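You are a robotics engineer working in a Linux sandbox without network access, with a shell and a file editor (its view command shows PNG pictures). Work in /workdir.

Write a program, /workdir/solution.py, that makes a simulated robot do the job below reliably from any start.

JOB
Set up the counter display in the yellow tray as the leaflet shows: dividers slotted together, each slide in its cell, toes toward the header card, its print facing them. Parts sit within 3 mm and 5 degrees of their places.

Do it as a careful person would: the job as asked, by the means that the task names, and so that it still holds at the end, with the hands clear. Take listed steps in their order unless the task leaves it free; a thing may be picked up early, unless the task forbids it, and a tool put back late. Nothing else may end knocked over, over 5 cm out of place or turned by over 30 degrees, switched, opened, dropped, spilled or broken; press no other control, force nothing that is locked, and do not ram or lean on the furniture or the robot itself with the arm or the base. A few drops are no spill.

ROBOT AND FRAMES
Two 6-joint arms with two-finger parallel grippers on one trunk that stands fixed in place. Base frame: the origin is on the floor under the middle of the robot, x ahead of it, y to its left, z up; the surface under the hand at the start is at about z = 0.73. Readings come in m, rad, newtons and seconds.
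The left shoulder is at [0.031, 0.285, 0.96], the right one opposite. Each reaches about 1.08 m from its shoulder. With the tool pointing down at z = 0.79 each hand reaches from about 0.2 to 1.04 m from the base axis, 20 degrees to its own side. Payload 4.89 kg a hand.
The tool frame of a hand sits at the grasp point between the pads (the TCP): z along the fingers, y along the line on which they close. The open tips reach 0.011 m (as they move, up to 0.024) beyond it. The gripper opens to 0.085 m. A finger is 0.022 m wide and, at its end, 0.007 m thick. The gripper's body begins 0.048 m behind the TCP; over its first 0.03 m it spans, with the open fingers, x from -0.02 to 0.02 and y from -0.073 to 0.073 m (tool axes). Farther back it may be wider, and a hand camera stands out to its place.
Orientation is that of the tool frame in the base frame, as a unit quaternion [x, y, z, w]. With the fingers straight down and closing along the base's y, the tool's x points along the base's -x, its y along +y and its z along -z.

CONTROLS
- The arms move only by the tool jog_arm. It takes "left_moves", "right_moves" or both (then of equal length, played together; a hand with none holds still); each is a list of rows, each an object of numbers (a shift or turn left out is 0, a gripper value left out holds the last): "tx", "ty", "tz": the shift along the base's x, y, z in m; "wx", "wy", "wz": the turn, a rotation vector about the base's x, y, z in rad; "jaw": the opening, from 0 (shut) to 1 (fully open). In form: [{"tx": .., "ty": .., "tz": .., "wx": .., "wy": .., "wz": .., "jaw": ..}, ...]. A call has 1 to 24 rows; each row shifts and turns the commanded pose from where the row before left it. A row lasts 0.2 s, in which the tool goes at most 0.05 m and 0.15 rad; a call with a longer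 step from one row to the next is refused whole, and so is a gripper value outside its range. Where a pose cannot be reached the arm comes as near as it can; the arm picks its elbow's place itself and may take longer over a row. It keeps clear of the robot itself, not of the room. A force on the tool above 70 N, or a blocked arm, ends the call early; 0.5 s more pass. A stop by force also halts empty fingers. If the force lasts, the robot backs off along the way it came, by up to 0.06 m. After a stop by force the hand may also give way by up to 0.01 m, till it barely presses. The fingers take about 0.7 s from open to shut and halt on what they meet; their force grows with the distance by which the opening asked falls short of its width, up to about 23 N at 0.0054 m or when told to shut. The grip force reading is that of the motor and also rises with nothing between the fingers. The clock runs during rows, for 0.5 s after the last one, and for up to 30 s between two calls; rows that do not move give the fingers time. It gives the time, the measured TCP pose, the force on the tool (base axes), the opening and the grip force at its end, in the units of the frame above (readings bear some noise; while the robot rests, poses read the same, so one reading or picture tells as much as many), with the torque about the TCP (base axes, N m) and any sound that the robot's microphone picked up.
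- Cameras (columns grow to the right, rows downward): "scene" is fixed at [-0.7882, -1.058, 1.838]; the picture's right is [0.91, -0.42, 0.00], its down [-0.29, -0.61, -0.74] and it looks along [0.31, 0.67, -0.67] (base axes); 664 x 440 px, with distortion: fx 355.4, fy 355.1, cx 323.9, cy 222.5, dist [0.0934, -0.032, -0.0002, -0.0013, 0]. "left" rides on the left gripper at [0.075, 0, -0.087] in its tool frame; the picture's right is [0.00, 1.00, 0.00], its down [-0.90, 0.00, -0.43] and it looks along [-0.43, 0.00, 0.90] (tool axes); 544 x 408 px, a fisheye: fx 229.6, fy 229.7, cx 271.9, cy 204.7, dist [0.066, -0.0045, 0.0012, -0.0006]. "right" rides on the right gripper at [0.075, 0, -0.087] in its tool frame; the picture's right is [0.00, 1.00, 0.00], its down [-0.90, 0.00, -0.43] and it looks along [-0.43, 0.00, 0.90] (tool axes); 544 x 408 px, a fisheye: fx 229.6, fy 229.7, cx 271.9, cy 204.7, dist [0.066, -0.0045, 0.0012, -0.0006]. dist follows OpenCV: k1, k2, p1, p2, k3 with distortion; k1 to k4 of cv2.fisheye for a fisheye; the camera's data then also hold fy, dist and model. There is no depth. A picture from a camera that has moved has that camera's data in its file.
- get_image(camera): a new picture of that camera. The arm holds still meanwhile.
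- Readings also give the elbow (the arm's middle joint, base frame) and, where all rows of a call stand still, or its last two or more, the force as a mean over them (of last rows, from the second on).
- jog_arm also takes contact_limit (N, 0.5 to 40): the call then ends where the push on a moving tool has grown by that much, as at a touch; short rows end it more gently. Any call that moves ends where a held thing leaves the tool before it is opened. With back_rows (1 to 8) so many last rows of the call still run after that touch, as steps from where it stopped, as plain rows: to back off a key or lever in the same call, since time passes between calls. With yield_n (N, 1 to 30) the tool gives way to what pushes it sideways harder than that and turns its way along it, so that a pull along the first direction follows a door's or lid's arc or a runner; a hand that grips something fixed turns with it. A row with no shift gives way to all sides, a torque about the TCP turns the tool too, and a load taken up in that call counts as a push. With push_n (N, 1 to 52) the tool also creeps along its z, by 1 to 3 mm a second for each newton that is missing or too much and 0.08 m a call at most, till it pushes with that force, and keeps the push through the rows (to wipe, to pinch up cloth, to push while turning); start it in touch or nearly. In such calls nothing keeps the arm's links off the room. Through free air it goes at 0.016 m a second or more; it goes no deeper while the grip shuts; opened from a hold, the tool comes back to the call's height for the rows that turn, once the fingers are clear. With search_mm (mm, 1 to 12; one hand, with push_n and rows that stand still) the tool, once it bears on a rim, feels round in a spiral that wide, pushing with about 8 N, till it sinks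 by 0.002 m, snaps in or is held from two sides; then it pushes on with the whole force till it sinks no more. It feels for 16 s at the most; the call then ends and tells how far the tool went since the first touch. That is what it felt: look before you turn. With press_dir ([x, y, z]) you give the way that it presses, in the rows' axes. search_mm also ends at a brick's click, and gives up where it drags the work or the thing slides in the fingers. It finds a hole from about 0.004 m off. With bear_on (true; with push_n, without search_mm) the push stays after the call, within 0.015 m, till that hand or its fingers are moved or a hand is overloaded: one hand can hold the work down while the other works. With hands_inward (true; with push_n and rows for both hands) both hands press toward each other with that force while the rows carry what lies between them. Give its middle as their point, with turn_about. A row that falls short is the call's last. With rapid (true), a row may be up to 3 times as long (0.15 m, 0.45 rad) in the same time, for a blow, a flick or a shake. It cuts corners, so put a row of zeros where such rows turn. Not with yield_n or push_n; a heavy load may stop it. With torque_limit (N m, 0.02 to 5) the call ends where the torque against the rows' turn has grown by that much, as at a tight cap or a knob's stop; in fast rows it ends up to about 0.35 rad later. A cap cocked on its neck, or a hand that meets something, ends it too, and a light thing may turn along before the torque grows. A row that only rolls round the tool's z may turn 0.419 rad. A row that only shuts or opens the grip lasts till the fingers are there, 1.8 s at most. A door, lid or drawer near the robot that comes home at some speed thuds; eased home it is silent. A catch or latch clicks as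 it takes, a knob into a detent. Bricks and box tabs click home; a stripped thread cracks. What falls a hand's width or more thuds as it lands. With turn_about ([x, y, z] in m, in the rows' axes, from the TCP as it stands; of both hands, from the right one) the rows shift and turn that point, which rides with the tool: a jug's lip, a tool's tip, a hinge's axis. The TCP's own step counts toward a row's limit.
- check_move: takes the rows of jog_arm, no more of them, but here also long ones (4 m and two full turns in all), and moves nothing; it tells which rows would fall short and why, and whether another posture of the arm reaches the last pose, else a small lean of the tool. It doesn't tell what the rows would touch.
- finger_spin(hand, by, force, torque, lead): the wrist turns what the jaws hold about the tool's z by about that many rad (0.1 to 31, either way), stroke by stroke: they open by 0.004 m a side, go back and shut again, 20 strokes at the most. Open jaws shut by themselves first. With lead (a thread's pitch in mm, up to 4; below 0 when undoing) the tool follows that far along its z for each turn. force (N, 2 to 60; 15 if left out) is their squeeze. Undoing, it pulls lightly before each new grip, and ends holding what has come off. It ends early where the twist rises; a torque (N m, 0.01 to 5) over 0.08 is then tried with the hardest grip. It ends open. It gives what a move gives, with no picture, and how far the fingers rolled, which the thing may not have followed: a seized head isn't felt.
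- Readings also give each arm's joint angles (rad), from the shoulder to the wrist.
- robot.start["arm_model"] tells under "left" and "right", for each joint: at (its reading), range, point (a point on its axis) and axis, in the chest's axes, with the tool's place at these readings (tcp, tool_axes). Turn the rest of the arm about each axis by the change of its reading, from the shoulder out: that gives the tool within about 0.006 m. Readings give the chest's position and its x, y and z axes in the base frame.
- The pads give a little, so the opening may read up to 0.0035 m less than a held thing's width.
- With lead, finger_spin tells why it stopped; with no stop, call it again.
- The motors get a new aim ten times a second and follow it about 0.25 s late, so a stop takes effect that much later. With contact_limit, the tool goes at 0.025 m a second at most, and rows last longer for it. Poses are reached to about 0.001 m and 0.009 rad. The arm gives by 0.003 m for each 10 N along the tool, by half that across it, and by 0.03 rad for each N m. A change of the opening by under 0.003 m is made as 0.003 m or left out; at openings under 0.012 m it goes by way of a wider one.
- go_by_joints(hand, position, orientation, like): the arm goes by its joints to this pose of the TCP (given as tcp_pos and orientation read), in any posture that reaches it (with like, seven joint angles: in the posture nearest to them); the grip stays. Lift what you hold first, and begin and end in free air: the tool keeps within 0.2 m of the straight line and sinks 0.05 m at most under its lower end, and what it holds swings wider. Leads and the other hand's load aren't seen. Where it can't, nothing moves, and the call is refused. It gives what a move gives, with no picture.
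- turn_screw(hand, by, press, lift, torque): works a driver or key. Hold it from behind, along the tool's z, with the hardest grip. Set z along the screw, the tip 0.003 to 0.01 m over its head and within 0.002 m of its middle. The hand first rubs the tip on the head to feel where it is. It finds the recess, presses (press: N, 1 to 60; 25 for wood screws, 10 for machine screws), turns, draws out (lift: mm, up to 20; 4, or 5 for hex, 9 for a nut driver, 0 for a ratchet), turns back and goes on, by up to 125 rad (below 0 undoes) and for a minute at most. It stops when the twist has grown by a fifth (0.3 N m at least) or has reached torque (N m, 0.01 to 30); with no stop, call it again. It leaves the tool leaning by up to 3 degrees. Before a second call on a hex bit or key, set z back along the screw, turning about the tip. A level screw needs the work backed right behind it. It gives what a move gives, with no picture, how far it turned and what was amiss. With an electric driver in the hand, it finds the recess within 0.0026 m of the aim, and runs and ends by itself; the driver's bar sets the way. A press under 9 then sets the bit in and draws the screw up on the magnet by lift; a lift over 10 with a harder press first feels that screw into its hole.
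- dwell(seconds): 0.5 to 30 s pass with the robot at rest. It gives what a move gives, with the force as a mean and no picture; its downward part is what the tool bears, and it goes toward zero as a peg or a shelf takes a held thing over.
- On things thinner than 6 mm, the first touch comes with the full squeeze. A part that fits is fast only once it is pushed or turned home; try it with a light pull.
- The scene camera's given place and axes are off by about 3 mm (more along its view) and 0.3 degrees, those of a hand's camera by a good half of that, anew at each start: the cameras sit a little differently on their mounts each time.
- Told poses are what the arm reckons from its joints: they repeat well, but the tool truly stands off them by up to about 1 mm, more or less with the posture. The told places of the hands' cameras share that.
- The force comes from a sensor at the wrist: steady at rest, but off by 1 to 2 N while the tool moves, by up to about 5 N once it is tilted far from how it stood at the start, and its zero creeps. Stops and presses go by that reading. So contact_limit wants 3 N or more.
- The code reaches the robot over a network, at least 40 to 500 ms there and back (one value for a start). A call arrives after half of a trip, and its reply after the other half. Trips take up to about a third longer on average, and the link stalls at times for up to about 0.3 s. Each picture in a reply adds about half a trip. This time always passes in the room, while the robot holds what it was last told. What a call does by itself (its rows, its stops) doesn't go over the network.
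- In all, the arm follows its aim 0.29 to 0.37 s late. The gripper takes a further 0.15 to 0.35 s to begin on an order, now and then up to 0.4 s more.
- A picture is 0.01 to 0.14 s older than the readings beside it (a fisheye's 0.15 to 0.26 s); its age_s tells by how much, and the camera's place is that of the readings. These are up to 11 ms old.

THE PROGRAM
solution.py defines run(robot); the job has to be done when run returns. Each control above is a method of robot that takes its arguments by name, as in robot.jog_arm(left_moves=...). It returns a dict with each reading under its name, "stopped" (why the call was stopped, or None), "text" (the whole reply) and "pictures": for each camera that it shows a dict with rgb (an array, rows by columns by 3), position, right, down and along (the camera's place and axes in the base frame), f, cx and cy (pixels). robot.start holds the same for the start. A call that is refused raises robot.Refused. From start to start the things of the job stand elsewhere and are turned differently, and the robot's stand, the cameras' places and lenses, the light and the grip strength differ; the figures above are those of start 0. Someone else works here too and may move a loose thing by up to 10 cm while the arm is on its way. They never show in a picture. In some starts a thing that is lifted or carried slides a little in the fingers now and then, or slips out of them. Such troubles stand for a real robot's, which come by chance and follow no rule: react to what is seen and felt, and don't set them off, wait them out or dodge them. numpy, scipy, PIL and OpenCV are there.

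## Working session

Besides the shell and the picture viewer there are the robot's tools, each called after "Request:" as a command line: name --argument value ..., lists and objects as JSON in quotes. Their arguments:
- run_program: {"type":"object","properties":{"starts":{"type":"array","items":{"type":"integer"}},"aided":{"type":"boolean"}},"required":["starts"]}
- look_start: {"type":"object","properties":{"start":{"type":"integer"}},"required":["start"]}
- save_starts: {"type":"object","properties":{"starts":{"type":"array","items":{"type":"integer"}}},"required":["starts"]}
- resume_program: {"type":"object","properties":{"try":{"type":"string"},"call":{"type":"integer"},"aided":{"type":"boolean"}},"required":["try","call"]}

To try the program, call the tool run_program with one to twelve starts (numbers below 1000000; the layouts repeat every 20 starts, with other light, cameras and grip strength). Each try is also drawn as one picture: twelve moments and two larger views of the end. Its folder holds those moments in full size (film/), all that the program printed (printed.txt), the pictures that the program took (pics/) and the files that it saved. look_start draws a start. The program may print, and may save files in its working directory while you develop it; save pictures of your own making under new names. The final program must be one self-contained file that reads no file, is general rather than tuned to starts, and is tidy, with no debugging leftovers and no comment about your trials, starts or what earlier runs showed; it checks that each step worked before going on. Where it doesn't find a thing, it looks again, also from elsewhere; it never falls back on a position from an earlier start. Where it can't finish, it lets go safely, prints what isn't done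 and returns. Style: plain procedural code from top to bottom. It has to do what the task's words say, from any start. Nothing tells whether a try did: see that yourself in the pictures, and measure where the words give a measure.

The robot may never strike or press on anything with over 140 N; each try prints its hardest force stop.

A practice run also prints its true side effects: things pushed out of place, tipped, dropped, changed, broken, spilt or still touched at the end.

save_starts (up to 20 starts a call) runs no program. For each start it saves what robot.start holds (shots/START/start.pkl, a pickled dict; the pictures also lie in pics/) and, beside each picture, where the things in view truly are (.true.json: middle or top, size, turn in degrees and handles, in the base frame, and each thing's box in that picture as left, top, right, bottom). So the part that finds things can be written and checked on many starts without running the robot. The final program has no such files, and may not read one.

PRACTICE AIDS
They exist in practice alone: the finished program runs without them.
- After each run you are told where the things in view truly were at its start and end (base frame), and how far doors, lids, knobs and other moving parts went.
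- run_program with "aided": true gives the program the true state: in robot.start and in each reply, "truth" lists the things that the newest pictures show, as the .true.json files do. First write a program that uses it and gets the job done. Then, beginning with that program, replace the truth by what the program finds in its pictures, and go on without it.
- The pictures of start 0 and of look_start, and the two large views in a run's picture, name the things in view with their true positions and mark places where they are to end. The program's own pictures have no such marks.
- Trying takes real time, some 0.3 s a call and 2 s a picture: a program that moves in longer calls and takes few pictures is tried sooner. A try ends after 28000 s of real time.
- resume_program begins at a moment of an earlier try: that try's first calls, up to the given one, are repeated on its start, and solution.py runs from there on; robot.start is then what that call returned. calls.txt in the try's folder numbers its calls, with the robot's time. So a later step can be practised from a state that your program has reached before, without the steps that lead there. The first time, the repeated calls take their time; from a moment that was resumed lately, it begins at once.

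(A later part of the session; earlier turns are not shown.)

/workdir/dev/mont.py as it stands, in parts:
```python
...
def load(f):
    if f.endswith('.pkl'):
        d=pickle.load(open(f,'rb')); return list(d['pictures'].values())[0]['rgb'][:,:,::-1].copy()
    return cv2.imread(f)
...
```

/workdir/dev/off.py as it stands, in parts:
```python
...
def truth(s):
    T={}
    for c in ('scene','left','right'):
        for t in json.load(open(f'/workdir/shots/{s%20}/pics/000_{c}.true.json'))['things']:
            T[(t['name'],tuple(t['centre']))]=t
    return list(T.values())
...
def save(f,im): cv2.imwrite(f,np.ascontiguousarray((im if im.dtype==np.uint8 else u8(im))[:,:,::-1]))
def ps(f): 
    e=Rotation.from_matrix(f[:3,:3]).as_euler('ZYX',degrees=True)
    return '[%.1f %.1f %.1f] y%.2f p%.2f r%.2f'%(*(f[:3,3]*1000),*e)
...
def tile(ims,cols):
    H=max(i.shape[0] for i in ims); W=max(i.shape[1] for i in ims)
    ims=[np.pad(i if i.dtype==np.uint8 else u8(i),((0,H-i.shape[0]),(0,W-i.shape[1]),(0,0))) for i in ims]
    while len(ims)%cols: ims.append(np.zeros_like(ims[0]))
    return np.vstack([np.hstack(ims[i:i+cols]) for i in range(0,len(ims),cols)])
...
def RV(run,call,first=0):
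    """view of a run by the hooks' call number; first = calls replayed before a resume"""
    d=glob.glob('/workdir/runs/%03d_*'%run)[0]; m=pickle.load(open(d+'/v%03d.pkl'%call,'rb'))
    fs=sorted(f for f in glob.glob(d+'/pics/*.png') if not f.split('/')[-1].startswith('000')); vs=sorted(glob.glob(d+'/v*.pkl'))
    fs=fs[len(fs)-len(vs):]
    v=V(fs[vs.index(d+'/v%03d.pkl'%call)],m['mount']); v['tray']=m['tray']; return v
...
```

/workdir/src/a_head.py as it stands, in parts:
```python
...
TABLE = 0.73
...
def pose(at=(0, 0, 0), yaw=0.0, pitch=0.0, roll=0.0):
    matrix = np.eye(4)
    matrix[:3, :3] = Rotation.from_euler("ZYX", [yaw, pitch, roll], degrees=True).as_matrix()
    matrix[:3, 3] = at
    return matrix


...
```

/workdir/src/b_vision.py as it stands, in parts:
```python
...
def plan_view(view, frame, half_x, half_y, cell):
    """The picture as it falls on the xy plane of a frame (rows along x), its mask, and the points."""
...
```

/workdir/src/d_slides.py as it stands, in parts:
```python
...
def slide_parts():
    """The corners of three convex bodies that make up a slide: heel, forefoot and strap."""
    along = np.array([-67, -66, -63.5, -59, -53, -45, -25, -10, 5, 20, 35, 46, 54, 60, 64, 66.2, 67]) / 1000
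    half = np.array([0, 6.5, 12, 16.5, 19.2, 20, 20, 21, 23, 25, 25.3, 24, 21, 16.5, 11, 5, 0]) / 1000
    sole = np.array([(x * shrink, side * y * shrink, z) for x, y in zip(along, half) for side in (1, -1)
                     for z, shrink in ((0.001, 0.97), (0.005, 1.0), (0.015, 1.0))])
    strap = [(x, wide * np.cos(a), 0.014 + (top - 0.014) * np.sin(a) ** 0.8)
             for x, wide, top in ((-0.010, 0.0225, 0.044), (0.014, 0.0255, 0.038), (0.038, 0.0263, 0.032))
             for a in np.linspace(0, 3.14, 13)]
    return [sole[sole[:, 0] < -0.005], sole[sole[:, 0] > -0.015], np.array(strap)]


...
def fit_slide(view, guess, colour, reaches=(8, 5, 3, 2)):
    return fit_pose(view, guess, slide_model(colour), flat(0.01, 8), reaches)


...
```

```bash
cd /workdir && ls runs/010_start0 | head -30; cat runs/010_start0/printed.txt | cut -c1-220 | sed -n 1,140p; cat tab.py; cat dev/reach.py
```

```text
calls.txt
film
film.png
pics
printed.txt
solution.py
v002.pkl
v008.pkl
v011.pkl
v014.pkl
v016.pkl
v018.pkl
v021.pkl
v025.pkl
v027.pkl
v032.pkl
v035.pkl
v038.pkl
v040.pkl
v045.pkl
v048.pkl
v051.pkl
v053.pkl
v058.pkl
v061.pkl
v064.pkl
v066.pkl
v071.pkl
v074.pkl
v077.pkl
=== set_divider ['long', 0.038] at call 0
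  2   209 take_card<set_divider: LOOK left 
  2   209 see_stand<take_card<set_divider: fit [573.3 355.6 730.0] y18.05 p0.00 r0.00 share 0.96
  3   212 take_card<set_divider: l [428.1 348.3 815.5] h18.3 F[0.8 0.7 0.4] T[-0.11, 0.12, 0.01] w16.6 
  4   215 feel<take_card<set_divider: l [428.6 348.3 780.1] h18.3 F[0.4 0.8 0.5] T[-0.1, 0.1, -0.04] w16.6 
  5   217 set_jaws<take_card<set_divider: l [428.5 348.4 780.2] h17.8 F[0.6 1.5 0.4] T[-0.2, 0.09, 0.0] w3.2 
  6   219 take_card<set_divider: l [428.8 348.2 840.1] h18.3 F[ 0.7  1.4 -0.2] T[-0.2, 0.09, -0.05] w2.9 
  7   223 move_card<set_divider: l [435.0 93.1 840.6] h2.6 F[ 0.2  1.1 -0.2] T[-0.17, 0.02, -0.05] w2.9 
  8   223 set_divider: LOOK left one-s[0.573, 0.099, 0.815] y3 t0
  8   223 see_tray<set_divider: tray [578.8 32.1 730.0] y2.47 p0.00 r0.00 share 0.58
 10   230 move_card<set_divider: l [433.6 92.5 827.9] h2.5 F[0.7 1.2 0.4] T[-0.16, 0.14, -0.05] w2.9 
 11   230 see_card<set_divider: LOOK right one-s[0.572, 0.098, 0.803] y3 t0
 11   230 see_tray<see_card<set_divider: tray [577.7 33.5 730.0] y2.49 p0.00 r0.00 share 0.48
 11   230 see_card<set_divider: fit [571.5 99.7 786.0] y2.53 p0.12 r0.08 share 0.96 intray [-3.3 66.4 56.0] y0.04 p0.12 r0.08
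 12   233 move_card<set_divider: l [436.0 93.9 819.0] h2.5 F[0.6 0.5 0.5] T[-0.07, 0.11, -0.01] w2.9 
 13   235 move_card<set_divider: l [436.6 93.7 796.8] h2.3 F[0.7 0.7 0.2] T[-0.07, 0.11, -0.01] w3.2 
 14   235 set_divider: LOOK right one-s[0.575, 0.099, 0.772] y2 t1
 15   238 set_divider: l [434.3 93.9 797.0] h2.3 F[ 1.1  0.4 -0.1] T[-0.03, 0.15, 0.01] w2.9 
 16   238 set_divider: LOOK right one-s[0.573, 0.099, 0.772] y2 t0
 17   242 feel<set_divider: l [434.3 93.1 787.0] h2.3 F[0.1 0.6 0.7] T[-0.08, 0.07, 0.01] w2.9 
 18   242 set_divider: LOOK right one-s[0.573, 0.098, 0.762] y2 t0
 19   244 set_jaws<set_divider: l [434.3 93.1 786.9] h2.3 F[0.3 0.7 0.6] T[-0.1, 0.08, -0.03] w14.1 
 20   246 set_divider: l [433.6 93.4 846.8] h2.4 F[ 0.   0.7 -0.5] T[-0.1, -0.01, -0.05] w14.1 
 21   246 set_divider: LOOK right 
 21   246 set_divider: tray [577.8 32.7 730.0] y2.50 p0.00 r0.00 share 0.99
 21   246 set_divider: fit [572.9 99.6 734.9] y2.50 p0.11 r-0.00 share 0.50 intray [-2.0 67.0 4.9] y-0.00 p0.11 r-0.00
 25   258 look_from<set_slides: LOOK right 
 25   258 set_slides: blue [677.7 -241.8 730.0] y-4.77 p0.00 r0.00 | [484.0 -336.1 730.0] y-1.78 p0.00 r0.00
=== set_slide ['blue', 'left'] at call 25
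 27   263 look_from<set_slide<set_slides: LOOK right 
 27   263 fit_slide<set_slide<set_slides: fit [677.1 -241.0 730.0] y-3.63 p0.00 r0.00 share 0.83 intray [87.2 -277.8 0.0] y-6.12 p0.00 r0.00
 28   266 set_slide<set_slides: r [690.3 -245.6 808.7] h-93.3 F[-1.2 -0.2 -0.4] T[0.06, -0.16, -0.07] w65.9 
 29   269 feel<set_slide<set_slides: r [691.6 -245.1 773.5] h-93.3 F[-1.  -0.1 -0.7] T[0.06, -0.12, -0.05] w65.9 
 30   272 set_jaws<set_slide<set_slides: r [691.8 -245.2 774.7] h-93.3 F[-1.7  0.1  2.6] T[0.12, -0.22, -0.07] w35.8 
 31   276 set_slide<set_slides: r [659.3 132.7 834.0] h-87.7 F[-1.  -1.1 -1.3] T[0.2, -0.13, -0.06] w35.8 
 32   276 set_slide<set_slides: LOOK right blue [0.647, 0.134, 0.812] y-88 t0
 32   276 see_tray<set_slide<set_slides: tray [577.6 33.1 730.0] y2.45 p0.00 r0.00 share 1.00
 32   276 set_slide<set_slides: fit [643.4 135.3 786.3] y1.66 p1.35 r0.62 share 0.63 intray [70.1 99.3 56.3] y-0.79 p1.35 r0.62
 33   279 set_slide<set_slides: r [658.9 134.6 821.7] h-87.0 F[-1.3 -0.1 -0.6] T[0.03, -0.17, -0.08] w35.8 
 34   282 feel<set_slide<set_slides: r [659.0 134.8 781.7] h-87.0 F[-1.  -0.3 -0.4] T[0.05, -0.13, -0.05] w35.8 
 35   282 set_slide<set_slides: LOOK right blue [0.647, 0.136, 0.759] y-87 t1
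 36   285 set_jaws<set_slide<set_slides: r [659.0 134.8 781.9] h-87.0 F[-1.3 -0.4 -0.2] T[0.08, -0.17, -0.06] w62.4 
 37   287 set_slide<set_slides: r [646.1 105.2 813.5] h-87.4 F[-1.  -0.2 -0.6] T[0.08, -0.12, -0.07] w62.4 
 38   287 set_slide<set_slides: LOOK right 
 38   287 see_tray<set_slide<set_slides: tray [577.6 33.1 730.0] y2.48 p0.00 r0.00 share 0.99
 38   287 fit_slide<set_slide<set_slides: fit [645.4 138.0 734.0] y2.34 p0.00 r0.00 share 0.89 intray [72.3 101.9 4.0] y-0.13 p0.00 r0.00
=== set_slide ['blue', 'right'] at call 38
 40   293 look_from<set_slide<set_slides: LOOK right 
 40   293 fit_slide<set_slide<set_slides: fit [483.6 -336.2 730.0] y-1.65 p0.00 r0.00 share 0.85 intray [-109.8 -364.8 0.0] y-4.12 p0.00 r0.00
 41   295 set_slide<set_slides: r [498.0 -340.1 808.4] h-91.5 F[-0.9 -0.9 -0.2] T[0.13, -0.12, -0.05] w66.6 
 42   298 feel<set_slide<set_slides: r [497.3 -339.7 773.9] h-91.5 F[-0.9 -0.7 -0.4] T[0.13, -0.11, -0.04] w66.6 
 43   302 set_jaws<set_slide<set_slides: r [496.9 -339.7 774.7] h-91.5 F[ 0.4 -1.   1.9] T[0.08, -0.2, -0.04] w35.8 
 44   307 set_slide<set_slides: r [660.7 66.5 834.4] h-87.7 F[-1.2 -0.7 -1.2] T[0.14, -0.17, -0.07] w35.8 
 45   307 set_slide<set_slides: LOOK right blue [0.648, 0.069, 0.812] y-88 t1
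 45   307 see_tray<set_slide<set_slides: tray [577.7 33.0 730.0] y2.46 p0.00 r0.00 share 0.97
 45   307 set_slide<set_slides: fit [646.7 69.3 787.8] y3.31 p2.69 r-0.45 share 0.55 intray [70.5 33.3 57.8] y0.85 p2.69 r-0.45
 46   309 set_slide<set_slides: r [659.1 65.7 821.0] h-88.4 F[-0.9 -0.1 -0.3] T[0.02, -0.12, -0.05] w35.8 
 47   312 feel<set_slide<set_slides: r [659.1 65.8 780.5] h-88.4 F[-0.8 -0.4 -0.5] T[0.07, -0.1, -0.04] w35.8 
 48   312 set_slide<set_slides: LOOK right blue [0.647, 0.069, 0.758] y-88 t2
 49   315 set_jaws<set_slide<set_slides: r [659.1 65.9 780.5] h-88.4 F[-1.  -0.7 -0.4] T[0.13, -0.12, -0.05] w62.4 
 50   317 set_slide<set_slides: r [648.2 39.0 813.8] h-87.6 F[-1.5 -0.1 -0.6] T[0.06, -0.17, -0.09] w62.4 
 51   317 set_slide<set_slides: LOOK right 
 51   317 see_tray<set_slide<set_slides: tray [577.9 33.0 730.0] y2.50 p0.00 r0.00 share 0.98
 51   317 fit_slide<set_slide<set_slides: fit [647.2 69.3 734.0] y2.15 p0.00 r0.00 share 0.65 intray [70.8 33.2 4.0] y-0.35 p0.00 r0.00
 51   317 set_slides: pink [485.8 -159.9 730.0] y4.50 p0.00 r0.00 | [650.6 -418.5 730.0] y0.13 p0.00 r0.00
=== set_slide ['pink', 'left'] at call 51
 53   322 look_from<set_slide<set_slides: LOOK right 
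 53   322 fit_slide<set_slide<set_slides: fit [486.3 -160.3 730.0] y5.15 p0.00 r0.00 share 0.86 intray [-99.9 -189.1 0.0] y2.64 p0.00 r0.00
 54   325 set_slide<set_slides: r [500.2 -162.3 807.5] h-85.0 F[-1.5 -0.8 -0.9] T[0.18, -0.18, -0.09] w66.6 
 55   328 feel<set_slide<set_slides: r [500.4 -162.3 773.5] h-85.0 F[-1.4 -0.9 -1. ] T[0.18, -0.17, -0.08] w66.6 
 56   331 set_jaws<set_slide<set_slides: r [500.9 -162.5 774.6] h-85.0 F[-1.7  0.   2.4] T[0.17, -0.19, -0.06] w35.8 
 57   334 set_slide<set_slides: r [663.8 0.2 834.8] h-87.3 F[-1.4 -0.6 -1.3] T[0.13, -0.19, -0.1] w35.5 
 58   334 set_slide<set_slides: LOOK right pink [0.651, 0.003, 0.813] y-87 t1
 58   334 see_tray<set_slide<set_slides: tray [577.9 33.2 730.0] y2.53 p0.00 r0.00 share 1.00
 58   334 set_slide<set_slides: fit [651.4 4.3 789.6] y4.67 p1.80 r0.96 share 0.47 intray [72.2 -32.1 59.6] y2.13 p1.80 r0.96
 59   337 set_slide<set_slides: r [661.5 -1.7 819.9] h-89.7 F[-0.8  0.  -0.7] T[0.02, -0.12, -0.04] w35.5 
 60   340 feel<set_slide<set_slides: r [661.8 -0.1 779.2] h-89.7 F[-0.3 -0.6  0.6] T[0.08, -0.06, -0.02] w35.5 
 61   340 set_slide<set_slides: LOOK right pink [0.649, 0.003, 0.757] y-90 t1
 62   343 set_jaws<set_slide<set_slides: r [661.7 0.0 778.0] h-89.7 F[-1.  -0.2 -0.1] T[0.05, -0.11, -0.04] w62.4 
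 63   345 set_slide<set_slides: r [651.4 -28.4 813.9] h-87.3 F[-1.1 -0.7 -0.1] T[0.11, -0.12, -0.06] w62.4 
 64   345 set_slide<set_slides: LOOK right 
 64   345 see_tray<set_slide<set_slides: tray [578.2 33.1 730.0] y2.50 p0.00 r0.00 share 1.00
 64   345 fit_slide<set_slide<set_slides: fit [650.0 3.7 734.0] y1.28 p0.00 r0.00 share 0.76 intray [70.4 -32.4 4.0] y-1.22 p0.00 r0.00
=== set_slide ['pink', 'right'] at call 64
 66   350 look_from<set_slide<set_slides: LOOK right 
 66   350 fit_slide<set_slide<set_slides: fit [651.1 -417.8 730.0] y-0.66 p0.00 r0.00 share 0.83 intray [53.1 -453.6 0.0] y-3.16 p0.00 r0.00
 67   353 set_slide<set_slides: r [665.2 -420.8 808.1] h-90.5 F[-1.4 -0.7 -1. ] T[0.15, -0.19, -0.09] w65.9 
 68   356 feel<set_slide<set_slides: r [665.1 -422.2 772.5] h-90.5 F[-1.  -0.9 -0.5] T[0.16, -0.12, -0.04] w65.9 
 69   359 set_jaws<set_slide<set_slides: r [665.2 -422.7 773.5] h-90.4 F[-1.5 -0.3  1.9] T[0.12, -0.15, -0.03] w35.8 
 70   363 set_slide<set_slides: r [667.1 -66.6 834.3] h-87.9 F[-1.4 -0.1 -1.1] T[0.07, -0.18, -0.09] w36.5 
 71   363 set_slide<set_slides: LOOK right pink [0.654, -0.064, 0.813] y-87 t1
 71   363 see_tray<set_slide<set_slides: tray [578.0 32.9 730.0] y2.48 p0.00 r0.00 share 0.95
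 71   363 set_slide<set_slides: fit [652.8 -61.4 791.2] y3.97 p1.06 r2.84 share 0.55 intray [70.7 -97.4 61.2] y1.49 p1.06 r2.84
 72   366 set_slide<set_slides: r [667.4 -68.0 817.7] h-89.0 F[-1.  -0.1 -0.9] T[0.05, -0.12, -0.06] w36.5 
 73   369 feel<set_slide<set_slides: r [665.7 -67.7 778.9] h-89.0 F[-1.   0.3  0.4] T[0.0, -0.13, -0.05] w36.5 
 74   369 set_slide<set_slides: LOOK right pink [0.653, -0.065, 0.757] y-89 t3
 75   372 set_jaws<set_slide<set_slides: r [665.8 -67.7 777.7] h-89.0 F[-1.1  0.  -0.3] T[0.01, -0.14, -0.05] w62.1 
 76   374 set_slide<set_slides: r [654.8 -96.5 814.2] h-87.6 F[-0.8 -0.4 -0.8] T[0.1, -0.08, -0.05] w62.1 
 77   374 set_slide<set_slides: LOOK right 
 77   374 see_tray<set_slide<set_slides: tray [578.2 33.0 730.0] y2.52 p0.00 r0.00 share 0.95
 77   374 fit_slide<set_slide<set_slides: fit [651.4 -65.1 734.0] y1.08 p0.00 r0.00 share 0.84 intray [68.8 -101.2 4.0] y-1.44 p0.00 r0.00
 77   374 set_slides: orange [472.4 -416.2 730.0] y4.22 p0.00 r0.00
=== set_slide ['orange', 'left'] at call 77
 79   379 look_from<set_slide<set_slides: LOOK right 
 79   379 fit_slide<set_slide<set_slides: fit [473.8 -416.2 730.0] y2.91 p0.00 r0.00 share 0.87 intray [-124.0 -444.1 0.0] y0.39 p0.00 r0.00
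 80   382 set_slide<set_slides: r [488.1 -419.4 808.6] h-86.9 F[-0.9 -0.4 -0.8] T[0.09, -0.12, -0.06] w65.9 
 81   385 feel<set_slide<set_slides: r [487.9 -418.3 773.2] h-86.9 F[-1.2 -0.6 -0.1] T[0.07, -0.16, -0.07] w65.6 
 82   388 set_jaws<set_slide<set_slides: r [487.9 -418.5 774.2] h-86.9 F[-1.8 -0.4  3. ] T[0.15, -0.21, -0.06] w35.8 
 83   394 set_slide<set_slides: r [512.7 126.5 834.5] h-87.5 F[-1.3 -1.1 -1.3] T[0.21, -0.18, -0.07] w35.8 
 84   394 set_slide<set_slides: LOOK right orang[0.5, 0.128, 0.813] y-88 t0
 84   394 see_tray<set_slide<set_slides: tray [578.4 33.0 730.0] y2.52 p0.00 r0.00 share 0.96
 84   394 set_slide<set_slides: fit [497.2 129.3 789.6] y2.35 p0.92 r-0.20 share 0.49 intray [-76.9 99.9 59.6] y-0.17 p0.92 r-0.20
 85   396 set_slide<set_slides: r [513.7 127.0 819.1] h-87.4 F[-0.9  0.1 -0.9] T[0.03, -0.12, -0.05] w35.8 
 86   399 feel<set_slide<set_slides: r [513.8 127.3 778.9] h-87.4 F[-1.1 -0.4 -0.5] T[0.07, -0.13, -0.07] w35.8 
 87   399 set_slide<set_slides: LOOK right orang[0.501, 0.129, 0.757] y-88 t1
 88   402 set_jaws<set_slide<set_slides: r [513.8 127.3 779.0] h-87.4 F[-1.  -0.8 -0.3] T[0.12, -0.13, -0.05] w62.4 
 89   404 set_slide<set_slides: r [500.8 99.3 813.4] h-87.5 F[-0.7  0.2 -0.4] T[0.0, -0.08, -0.05] w62.4 
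 90   404 set_slide<set_slides: LOOK right 
 90   404 see_tray<set_slide<set_slides: tray [579.1 32.9 730.0] y2.48 p0.00 r0.00 share 0.81
 90   404 fit_slide<set_slide<set_slides: fit [501.5 130.4 734.0] y1.56 p0.00 r0.00 share 0.84 intray [-73.3 100.8 4.0] y-0.92 p0.00 r0.00
 90   404 set_slides: green [495.1 -243.4 730.0] y0.71 p0.00 r0.00 | [673.1 -324.1 730.0] y6.06 p0.00 r0.00
=== set_slide ['green', 'left'] at call 90
 92   410 look_from<set_slide<set_slides: LOOK right 
 92   410 fit_slide<set_slide<set_slides: fit [494.7 -242.5 730.0] y1.47 p0.00 r0.00 share 0.85 intray [-96.3 -271.5 0.0] y-1.01 p0.00 r0.00
 93   412 set_slide<set_slides: r [509.0 -245.6 808.0] h-88.4 F[-0.9 -0.6 -1. ] T[0.13, -0.1, -0.06] w66.6 
 94   415 feel<set_slide<set_slides: r [508.8 -245.5 772.7] h-88.4 F[-0.7 -0.4 -0.3] T[0.05, -0.09, -0.04] w66.6 
 95   418 set_jaws<set_slide<set_slides: r [508.9 -246.2 773.7] h-88.5 F[-1.5 -0.3  2.2] T[0.12, -0.14, -0.05] w35.8 
 96   422 set_slide<set_slides: r [519.9 -5.5 834.2] h-87.5 F[-1.  -0.8 -1.4] T[0.16, -0.14, -0.07] w35.8 
 97   422 set_slide<set_slides: LOOK right green[0.507, -0.004, 0.813] y-87 t0
 97   422 see_tray<set_slide<set_slides: tray [578.2 32.8 730.0] y2.57 p0.00 r0.00 share 1.00
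 97   422 set_slide<set_slides: fit [505.4 -2.1 789.5] y4.22 p2.10 r1.91 share 0.47 intray [-74.3 -31.6 59.5] y1.65 p2.10 r1.91
 98   424 set_slide<set_slides: r [517.9 -6.8 819.6] h-88.8 F[-0.8 -0.6 -0.4] T[0.08, -0.11, -0.03] w35.8 
 99   428 feel<set_slide<set_slides: r [518.2 -6.4 778.9] h-88.8 F[-0.7 -0.4 -0.8] T[0.07, -0.08, -0.02] w35.8 
100   428 set_slide<set_slides: LOOK right green[0.506, -0.005, 0.757] y-89 t2
101   430 set_jaws<set_slide<set_slides: r [518.2 -6.4 779.0] h-88.8 F[-0.8 -1.  -0.3] T[0.14, -0.09, -0.03] w62.4 
102   432 set_slide<set_slides: r [505.2 -35.2 813.2] h-87.9 F[-0.8 -0.4 -0.7] T[0.09, -0.08, -0.04] w62.4 
103   432 set_slide<set_slides: LOOK right 
103   432 see_tray<set_slide<set_slides: tray [577.8 32.7 730.0] y2.53 p0.00 r0.00 share 1.00
103   432 fit_slide<set_slide<set_slides: fit [504.3 -4.1 734.0] y0.80 p0.00 r0.00 share 0.89 intray [-75.1 -33.6 4.0] y-1.73 p0.00 r0.00
=== set_slide ['green', 'right'] at call 103
import json,pickle
for s in range(20):
    T={}
    for c in ('scene','left','right'):
        for t in json.load(open(f'shots/{s}/pics/000_{c}.true.json'))['things']:
            T[(t['name'],tuple(t['centre']))]=t
    d=pickle.load(open(f'shots/{s}/start.pkl','rb'))
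    print('==',s,d['left_tcp_pos'],d['right_tcp_pos'],d['pictures']['scene']['position'], d['chest position'])
    for t in T.values():
        print('   ',t['name'],t['centre'],t['size'],t['yaw'],t['tilt'], {k:v for k,v in t.items() if k not in ('name','centre','size','yaw','tilt','box','foot_top_z')} or '')
import sys,json,pickle; sys.path.insert(0,'dev')
from base import *
def slack(h,p,R):
    s=1 if h=='left' else -1
    b=np.array([0.06,0.42*s,0.96]); w=np.array(p)-0.242*R[:,2]-b
    phi=np.arctan2(w[1],w[0])+s*np.arcsin(0.127/np.hypot(*w[:2]))
    n=np.array([-np.sin(phi),np.cos(phi),0]); rad=np.array([np.cos(phi),np.sin(phi),0])
    a=np.cross(R[:,2],n); a/=np.linalg.norm(a)
    w1=w-0.1*a
    return 0.817-np.hypot(w1@rad,w1[2]), np.degrees(np.arctan2(a@R[:,1],-a@R[:,0]))
def truth(s):
    T={}
    for c in ('scene','left','right'):
        for t in json.load(open(f'/workdir/shots/{s}/pics/000_{c}.true.json'))['things']:
            T[(t['name'],tuple(t['centre']))]=t
    return list(T.values())
if __name__=='__main__':
    d=pickle.load(open('shots/0/start.pkl','rb'))
    for h in('left','right'):
        m=d['arm_model'][h]; P=np.array(m['point']); A=np.array(m['axis'])
        print(np.linalg.norm(np.cross(P[3]-P[1],A[1])),np.linalg.norm(np.cross(P[4]-P[3],A[1])),(P[6]-P[0])@A[1],(P[6]-P[5])@A[5],(np.array(m['tcp'])-P[5])@A[6], slack(h,d[h+'_tcp_pos'],Rot.from_quat(d[h+'_orientation']).as_matrix()),np.degrees(m['at'][6]),0.817-np.linalg.norm(np.cross(P[4]-P[1],A[1])))
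    for s in range(20):
        T=truth(s); t=T[0]; c=np.array(t['centre']); y=(t['yaw']+180)%180-90; c[2]=0.73
        H=[slack('left',c+Rz(y)@[0.1485,off,0.135],ori(y-90,p))[0] for off,p in((0,0),(0.0,30),(0.05,30),(0.09,35),(0.05,45))]
        cells=[[slack(h,c+Rz(y)@[0.085,yy,0.045],ori(y-90,0))[0] for yy in (0.1,0.0335,-0.0335,-0.1)] for h in('left','right')]
        sl=min(slack('right',np.array(k['centre'])+Rz(k['yaw']+90)@[0.014,0,0.02],ori(90))[0] for k in T if 'slide' in k['name'])
        print(s,c[:2],y,'hdr',np.round(np.array(H)*1000),'cells',np.round(np.array(cells)*1000).tolist(),'slide',round(sl*1000),'div',round(1000*slack('left',c+Rz(y)@[-0.025,-0.067,0.05],ori(y))[0]))
```

View /workdir/start0/pics/000_scene.png

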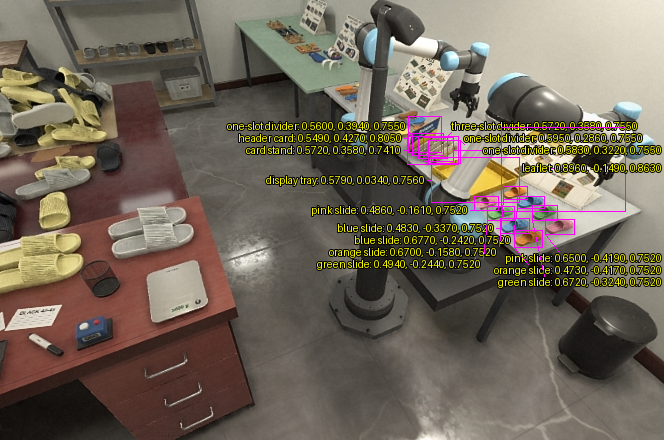

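```bash
cd /workdir && python3 tab.py | head -40 | cut -c1-200; ls pics runs/002_start1/pics | head -60; cat > /tmp/lf.py <<'E'
exec(open('/workdir/dev/off.py').read())
ims=[]
for s in range(20):
    T=truth(s); L=[t for t in T if t['name']=='leaflet']
    if not L: print(s,'none'); continue
    L=L[0]; print(s,L['centre'],L['yaw'],L['tilt'],L['size'])
E
python3 /tmp/lf.py
```

```text
== 0 [0.5308, 0.1815, 1.0461] [0.6775, -0.3942, 0.9761] [-0.7882 -1.058   1.838 ] [0.0001, -0.0, 0.9599]
    display tray [0.579, 0.034, 0.756] [0.279, 0.307, 0.052] -88.0 0 
    three-slot divider [0.572, 0.358, 0.755] [0.272, 0.003, 0.034] 18.0 0 
    one-slot divider [0.56, 0.394, 0.755] [0.296, 0.003, 0.034] 18.0 0 
    one-slot divider [0.583, 0.322, 0.755] [0.296, 0.003, 0.034] 18.0 0 
    one-slot divider [0.595, 0.286, 0.755] [0.296, 0.003, 0.034] 18.0 0 
    header card [0.549, 0.427, 0.805] [0.27, 0.003, 0.135] 18.0 3 
    blue slide [0.677, -0.242, 0.752] [0.053, 0.134, 0.044] -93.0 0 
    blue slide [0.483, -0.337, 0.752] [0.053, 0.134, 0.044] -92.0 0 
    pink slide [0.65, -0.419, 0.752] [0.053, 0.134, 0.044] -90.0 0 
    pink slide [0.486, -0.161, 0.752] [0.053, 0.134, 0.044] -85.0 0 
    orange slide [0.473, -0.417, 0.752] [0.053, 0.134, 0.044] -86.0 0 
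    orange slide [0.67, -0.158, 0.752] [0.053, 0.134, 0.044] -87.0 0 
    green slide [0.494, -0.244, 0.752] [0.053, 0.134, 0.044] -88.0 0 
    green slide [0.672, -0.324, 0.752] [0.053, 0.134, 0.044] -84.0 0 
    card stand [0.572, 0.358, 0.741] [0.192, 0.22, 0.022] -72.0 0 
    leaflet [0.896, -0.149, 0.863] [0.42, 0.193, 0.265] -81.0 0 
== 1 [0.6973, 0.2841, 0.9838] [0.62, -0.349, 1.0674] [ 0.0381 -1.3339  1.763 ] [-0.0002, -0.0001, 0.96]
    display tray [0.672, 0.055, 0.756] [0.279, 0.307, 0.052] -91.0 0 
    three-slot divider [0.757, 0.321, 0.755] [0.272, 0.003, 0.034] -5.0 0 
    one-slot divider [0.76, 0.359, 0.755] [0.296, 0.003, 0.034] -5.0 0 
    one-slot divider [0.753, 0.283, 0.755] [0.296, 0.003, 0.034] -5.0 0 
    one-slot divider [0.75, 0.245, 0.755] [0.296, 0.003, 0.034] -5.0 0 
    header card [0.763, 0.393, 0.805] [0.27, 0.003, 0.135] -5.0 3 
    blue slide [0.805, -0.243, 0.752] [0.053, 0.134, 0.044] -95.0 0 
    blue slide [0.577, -0.318, 0.752] [0.053, 0.134, 0.044] -93.0 0 
    pink slide [0.898, -0.375, 0.752] [0.053, 0.134, 0.044] -82.0 0 
    pink slide [0.575, -0.16, 0.752] [0.053, 0.134, 0.044] -83.0 0 
    orange slide [0.571, -0.393, 0.752] [0.053, 0.134, 0.044] -92.0 0 
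    orange slide [0.794, -0.156, 0.752] [0.053, 0.134, 0.044] -97.0 0 
    green slide [0.6, -0.242, 0.752] [0.053, 0.134, 0.044] -93.0 0 
    green slide [0.728, -0.328, 0.752] [0.053, 0.134, 0.044] -92.0 0 
    card stand [0.757, 0.321, 0.741] [0.192, 0.22, 0.022] -95.0 0 
    yellow sole layer [0.605, 0.594, 0.745] [0.059, 0.149, 0.006] -90.0 0 
== 2 [0.7255, 0.2947, 0.9842] [0.5763, -0.269, 1.0648] [-0.5422 -1.2183  2.2371] [-0.0002, 0.0, 0.9601]
    display tray [0.775, -0.012, 0.756] [0.279, 0.307, 0.052] -91.0 0 
    three-slot divider [0.796, 0.304, 0.755] [0.272, 0.003, 0.034] 27.0 0 
    one-slot divider [0.779, 0.337, 0.755] [0.296, 0.003, 0.034] 27.0 0 
    one-slot divider [0.814, 0.27, 0.755] [0.296, 0.003, 0.034] 27.0 0 
    one-slot divider [0.831, 0.236, 0.755] [0.296, 0.003, 0.034] 27.0 0 
pics:

runs/002_start1/pics:
000_left.json
000_left.png
000_right.json
000_right.png
000_scene.json
000_scene.png
0 [0.896, -0.149, 0.863] -81.0 0 [0.42, 0.193, 0.265]
1 none
2 none
3 none
4 none
5 none
6 none
7 none
8 none
9 none
10 none
11 [0.955, -0.147, 0.863] -99.0 0 [0.42, 0.193, 0.265]
12 none
13 none
14 [1.014, -0.084, 0.863] -106.0 0 [0.42, 0.193, 0.265]
15 none
16 none
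17 none
18 none
19 noneTraceback (most recent call last):
  File "/workdir/tab.py", line 10, in <module>
    print('   ',t['name'],t['centre'],t['size'],t['yaw'],t['tilt'], {k:v for k,v in t.items() if k not in ('name','centre','size','yaw','tilt','box','foot_top_z')} or '')
    ~~~~~^^^^^^^^^^^^^^^^^^^^^^^^^^^^^^^^^^^^^^^^^^^^^^^^^^^^^^^^^^^^^^^^^^^^^^^^^^^^^^^^^^^^^^^^^^^^^^^^^^^^^^^^^^^^^^^^^^^^^^^^^^^^^^^^^^^^^^^^^^^^^^^^^^^^^^^^^^^^^^^^^
BrokenPipeError: [Errno 32] Broken pipe
```

```bash
cd /workdir && cat > /tmp/lf.py <<'E'
exec(open('/workdir/dev/off.py').read())
ims=[]
for s in range(20):
    im=cv2.imread(f'/workdir/shots/{s}/pics/000_scene.png')[:,:,::-1]
    T=json.load(open(f'/workdir/shots/{s}/pics/000_scene.true.json'))['things']
    b=np.array([t['box'] for t in T if 'slide' in t['name'] or 'tray' in t['name']])
    cx,cy=int((b[:,0].min()+b[:,2].max())/2),int((b[:,1].min()+b[:,3].max())/2)-20
    im=np.pad(im,((200,200),(200,200),(0,0)))[cy+200-80:cy+200+80,cx+200-110:cx+200+110]
    im=cv2.resize(im,None,fx=1.8,fy=1.8,interpolation=cv2.INTER_CUBIC); cv2.putText(im,str(s),(5,20),0,0.7,(255,0,0),2)
    ims.append(im)
save('/tmp/lf.png',tile(ims,5))
E
python3 /tmp/lf.py
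```

```text
Traceback (most recent call last):
  File "/tmp/lf.py", line 6, in <module>
    b=np.array([t['box'] for t in T if 'slide' in t['name'] or 'tray' in t['name']])
                ~^^^^^^^
KeyError: 'box'
```

View /tmp/lf.png

```text
The path /tmp/lf.png does not exist. Please provide a valid path.
```

```bash
cd /workdir && sed -i "s/if 'slide' in t\['name'\] or 'tray' in t\['name'\]/if 'box' in t and ('slide' in t['name'] or 'tray' in t['name'])/; s/    cx,cy=/    b=b if len(b) else np.array([[300,200,360,240]])\n    cx,cy=/" /tmp/lf.py && python3 /tmp/lf.py
```

```text
(no output)
```

View /tmp/lf.png

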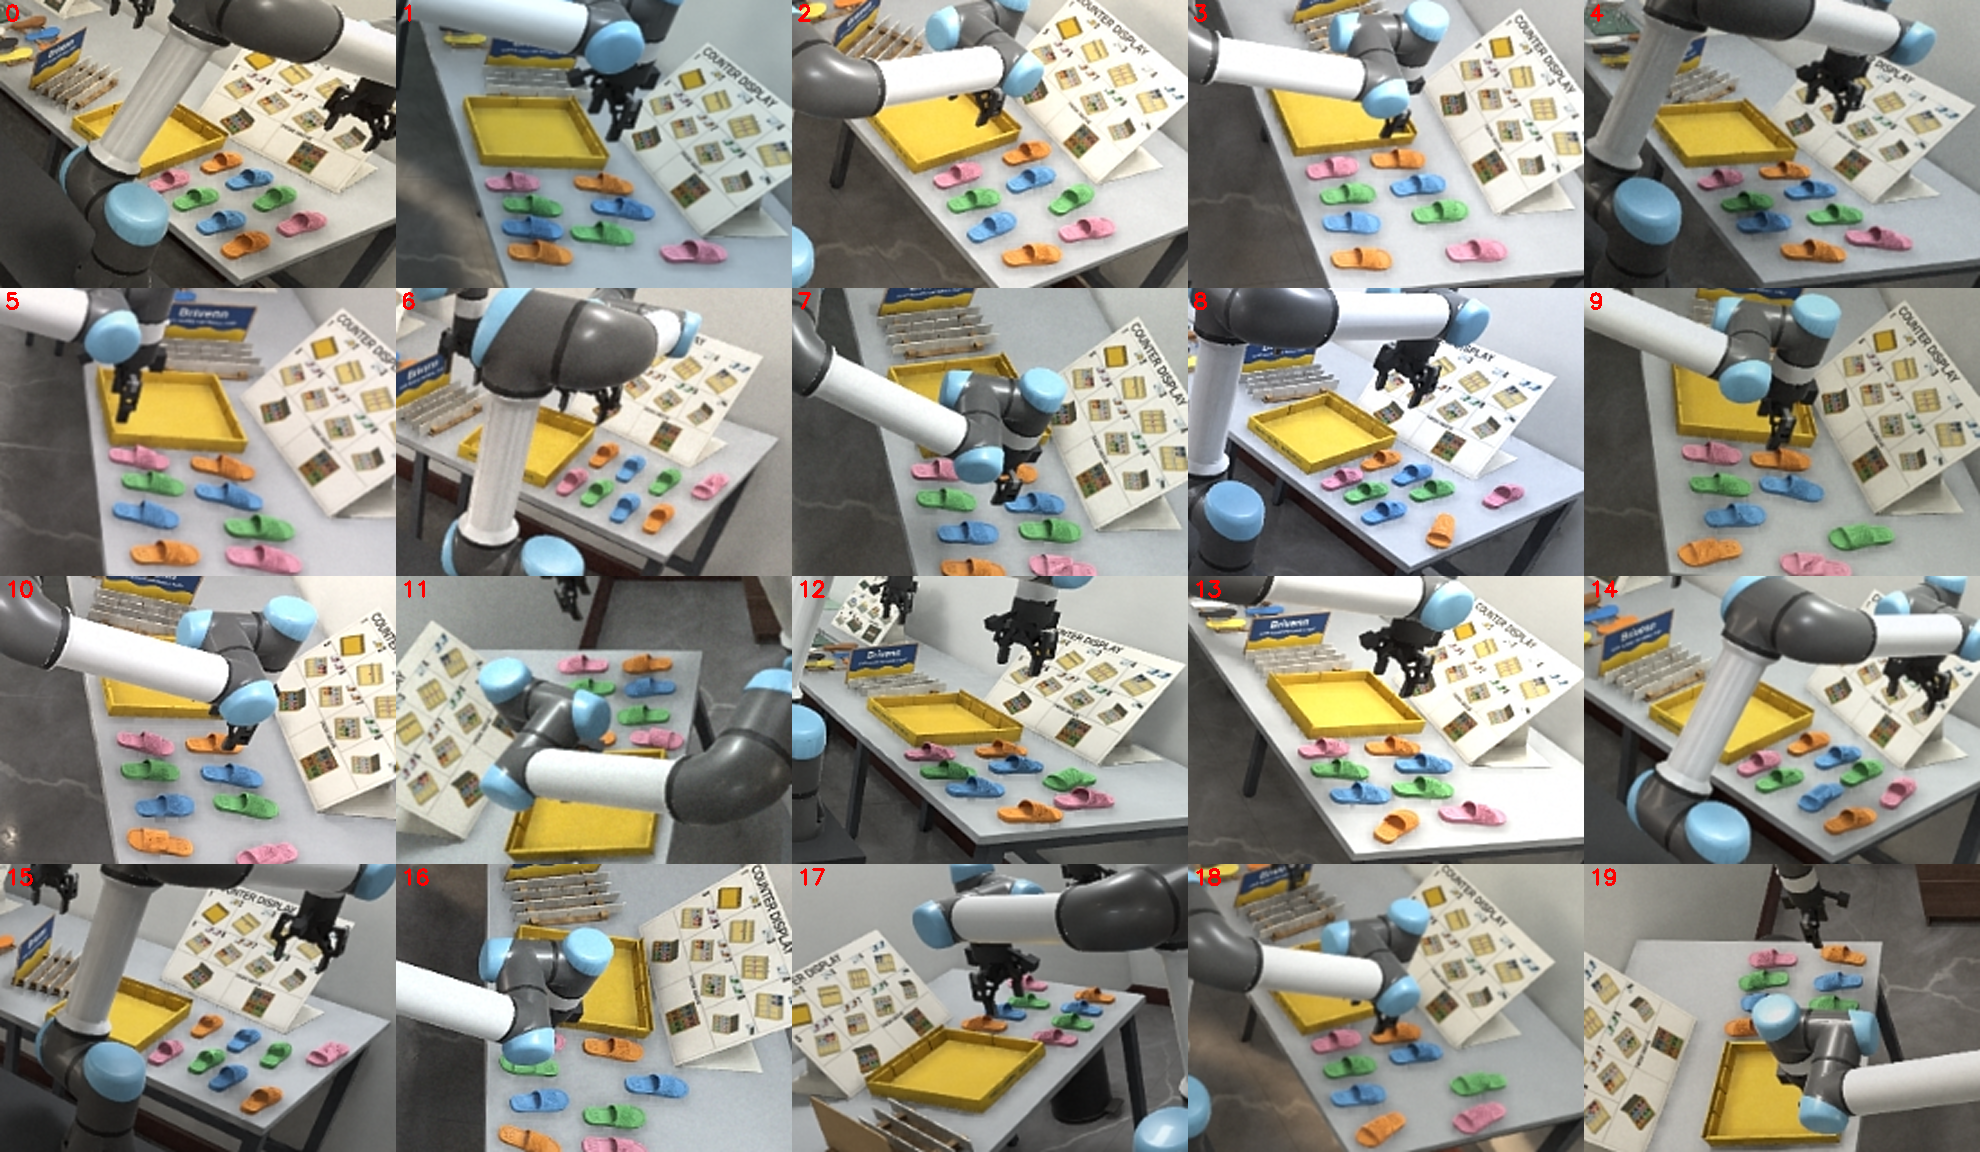

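```bash
cd /workdir && cat > /tmp/lf2.py <<'E'
exec(open('/workdir/dev/off.py').read())
ims=[]
for s in range(20):
    im=cv2.imread(f'/workdir/shots/{s}/pics/000_right.png')[:,:,::-1]
    im=np.ascontiguousarray(im[250:408,100:450]); im=cv2.resize(im,None,fx=1.1,fy=1.1); cv2.putText(im,str(s),(5,20),0,0.7,(255,0,0),2)
    ims.append(im)
save('/tmp/lf.png',tile(ims,5))
m=cv2.imread('/tmp/lf.png')
E
python3 /tmp/lf2.py; cat > /tmp/lf3.py <<'E'
exec(open('/workdir/dev/off.py').read())
ims=[]
pos={1:(693,190),3:(1480,145),4:(1815,150),5:(272,412),7:(1075,395),9:(1868,445),13:(1462,705),16:(665,950),18:(1415,958),8:(1067,435),12:(1068,722),2:(1050,143)}
for s,(u,v) in pos.items():
    im=cv2.imread(f'/workdir/shots/{s}/pics/000_scene.png')[:,:,::-1]
    T=json.load(open(f'/workdir/shots/{s}/pics/000_scene.true.json'))['things']
    b=np.array([t['box'] for t in T if 'box' in t and ('slide' in t['name'] or 'tray' in t['name'])])
    cx,cy=int((b[:,0].min()+b[:,2].max())/2),int((b[:,1].min()+b[:,3].max())/2)-20
    x=int(cx-110+(u%396)/1.8); y=int(cy-80+(v%288)/1.8)
    im=np.pad(im,((200,200),(200,200),(0,0)))[y+200-20:y+200+20,x+200-20:x+200+30]
    im=cv2.resize(im,None,fx=8,fy=8,interpolation=cv2.INTER_CUBIC); cv2.putText(im,str(s),(5,20),0,0.7,(255,0,0),2)
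    ims.append(im)
save('/tmp/lf3.png',tile(ims,4))
E
python3 /tmp/lf3.py
```

```text
(no output)
```

View /tmp/lf3.png

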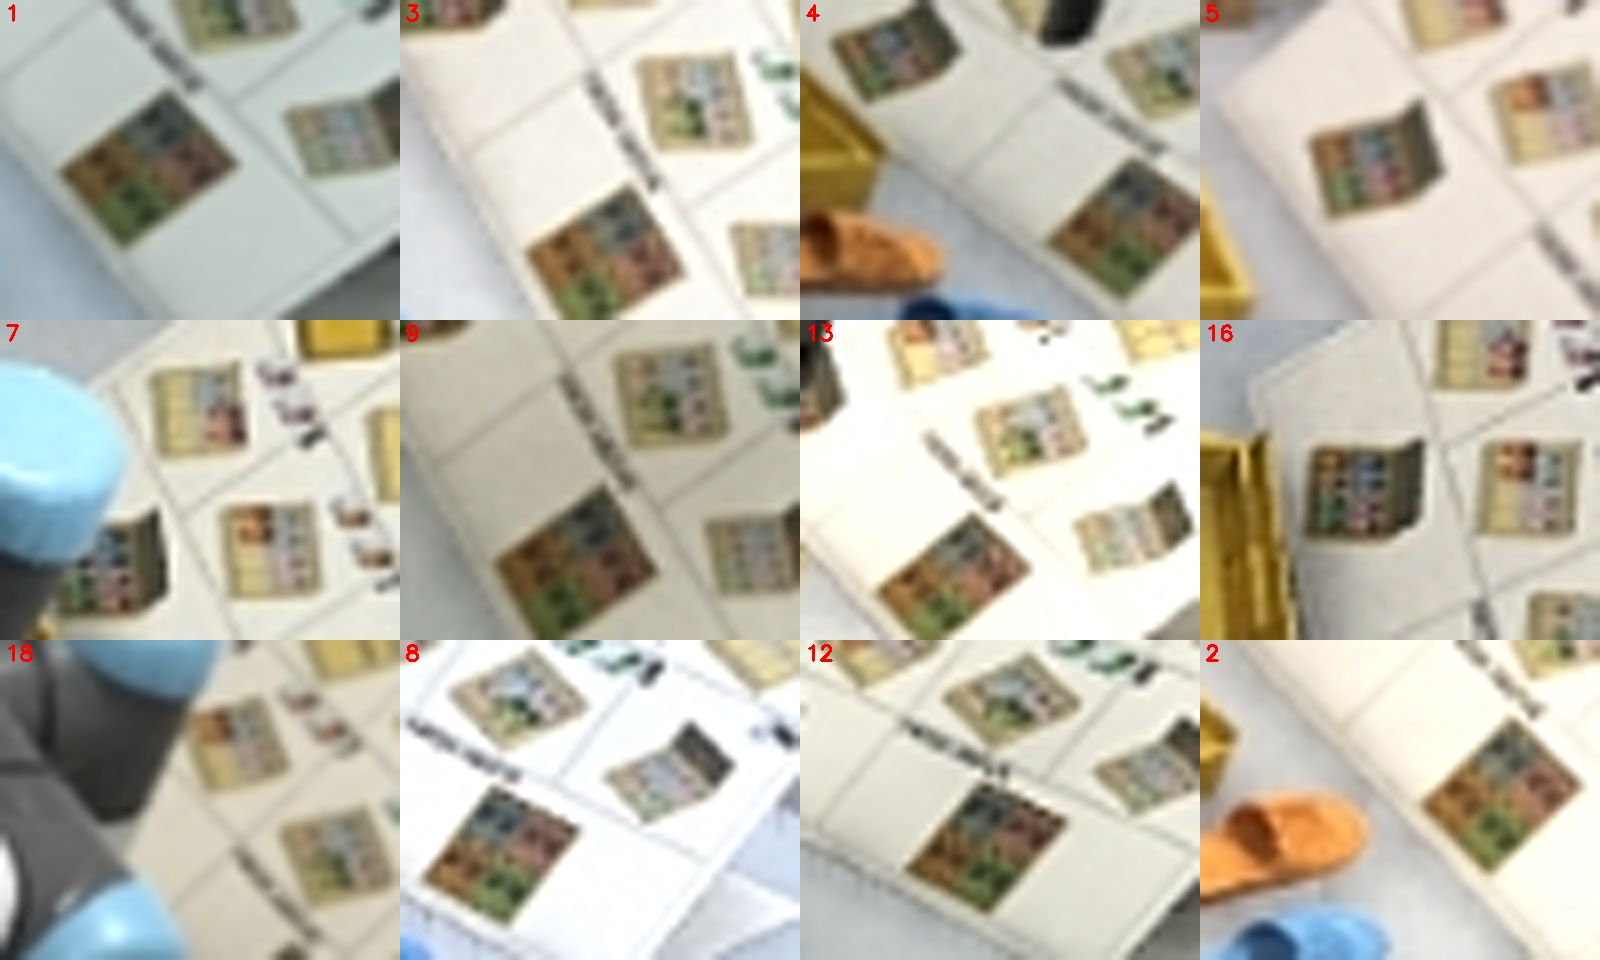

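```bash
cd /workdir && python3 - <<'E'
import re
s=open('src/d_slides.py').read()
old=s[s.index('    half = np.array'):s.index('    return [sole[')]
new='''    half = np.array([0, 7.4, 13.2, 16.8, 19.1, 19.8, 19.6, 20.3, 23.9, 25.5, 25.8, 24.2, 21.2, 17.2, 12.5, 5.3, 0])
    sole = np.array([(x * shrink, side * y * shrink, z) for x, y in zip(along, half / 1000) for side in (1, -1)
                     for z, shrink in ((0.0005, 0.94), (0.006, 1.0), (0.015, 1.01))])
    strap = [(x, wide * np.cos(a), 0.014 + (top - 0.014) * np.sin(a) ** 0.62)
             for x, wide, top in ((-0.0106, 0.022, 0.043), (0.0135, 0.0245, 0.036), (0.037, 0.026, 0.0265))
             for a in np.linspace(0, 3.14, 13)]
'''
open('src/d_slides.py','w').write(s.replace(old,new))
E
cat > /tmp/w.py <<'E'
exec(open('/workdir/dev/off.py').read())
S={27:('blue',(677.1,-241.0),-3.6),40:('blue',(483.6,-336.2),-1.6),53:('pink',(486.3,-160.3),5.1),66:('pink',(651.1,-417.8),-.7),79:('orange',(473.8,-416.2),2.9),92:('green',(494.7,-242.5),1.5),105:('green',(673,-324),6)}
ims=[]
for c,(col,p,y) in S.items():
    v=RV(10,c); f,sh=fit_slide(v,pose((p[0]/1000,p[1]/1000,TABLE),y),col); print(c,ps(f),sh)
    rgb,_,_=plan_view(v,f@pose((-0.045,0,0.015),180),0.025,0.024,0.00012)
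    g=rgb.mean(2); g=(g-np.percentile(g,5))/(np.percentile(g,99)-np.percentile(g,5))
    ims.append(rgb)
save('/tmp/w.png',tile(ims,4))
save('/tmp/w2.png',tile([RV(10,c)['rgb'] for c in (27,32,35,38,84,87)],3))
E
python3 /tmp/w.py
```

```text
27 [676.0 -241.1 730.0] y-3.54 p0.00 r0.00 0.96875
40 [482.8 -336.1 730.0] y-1.74 p0.00 r0.00 0.96875
53 [485.2 -160.3 730.0] y4.97 p0.00 r0.00 0.921875
66 [650.4 -417.9 730.0] y-0.63 p0.00 r0.00 0.96875
79 [472.8 -416.4 730.0] y3.03 p0.00 r0.00 0.8709677419354839
92 [493.8 -242.6 730.0] y1.53 p0.00 r0.00 0.9682539682539683
105 [671.8 -323.7 730.0] y6.12 p0.00 r0.00 0.984375
```

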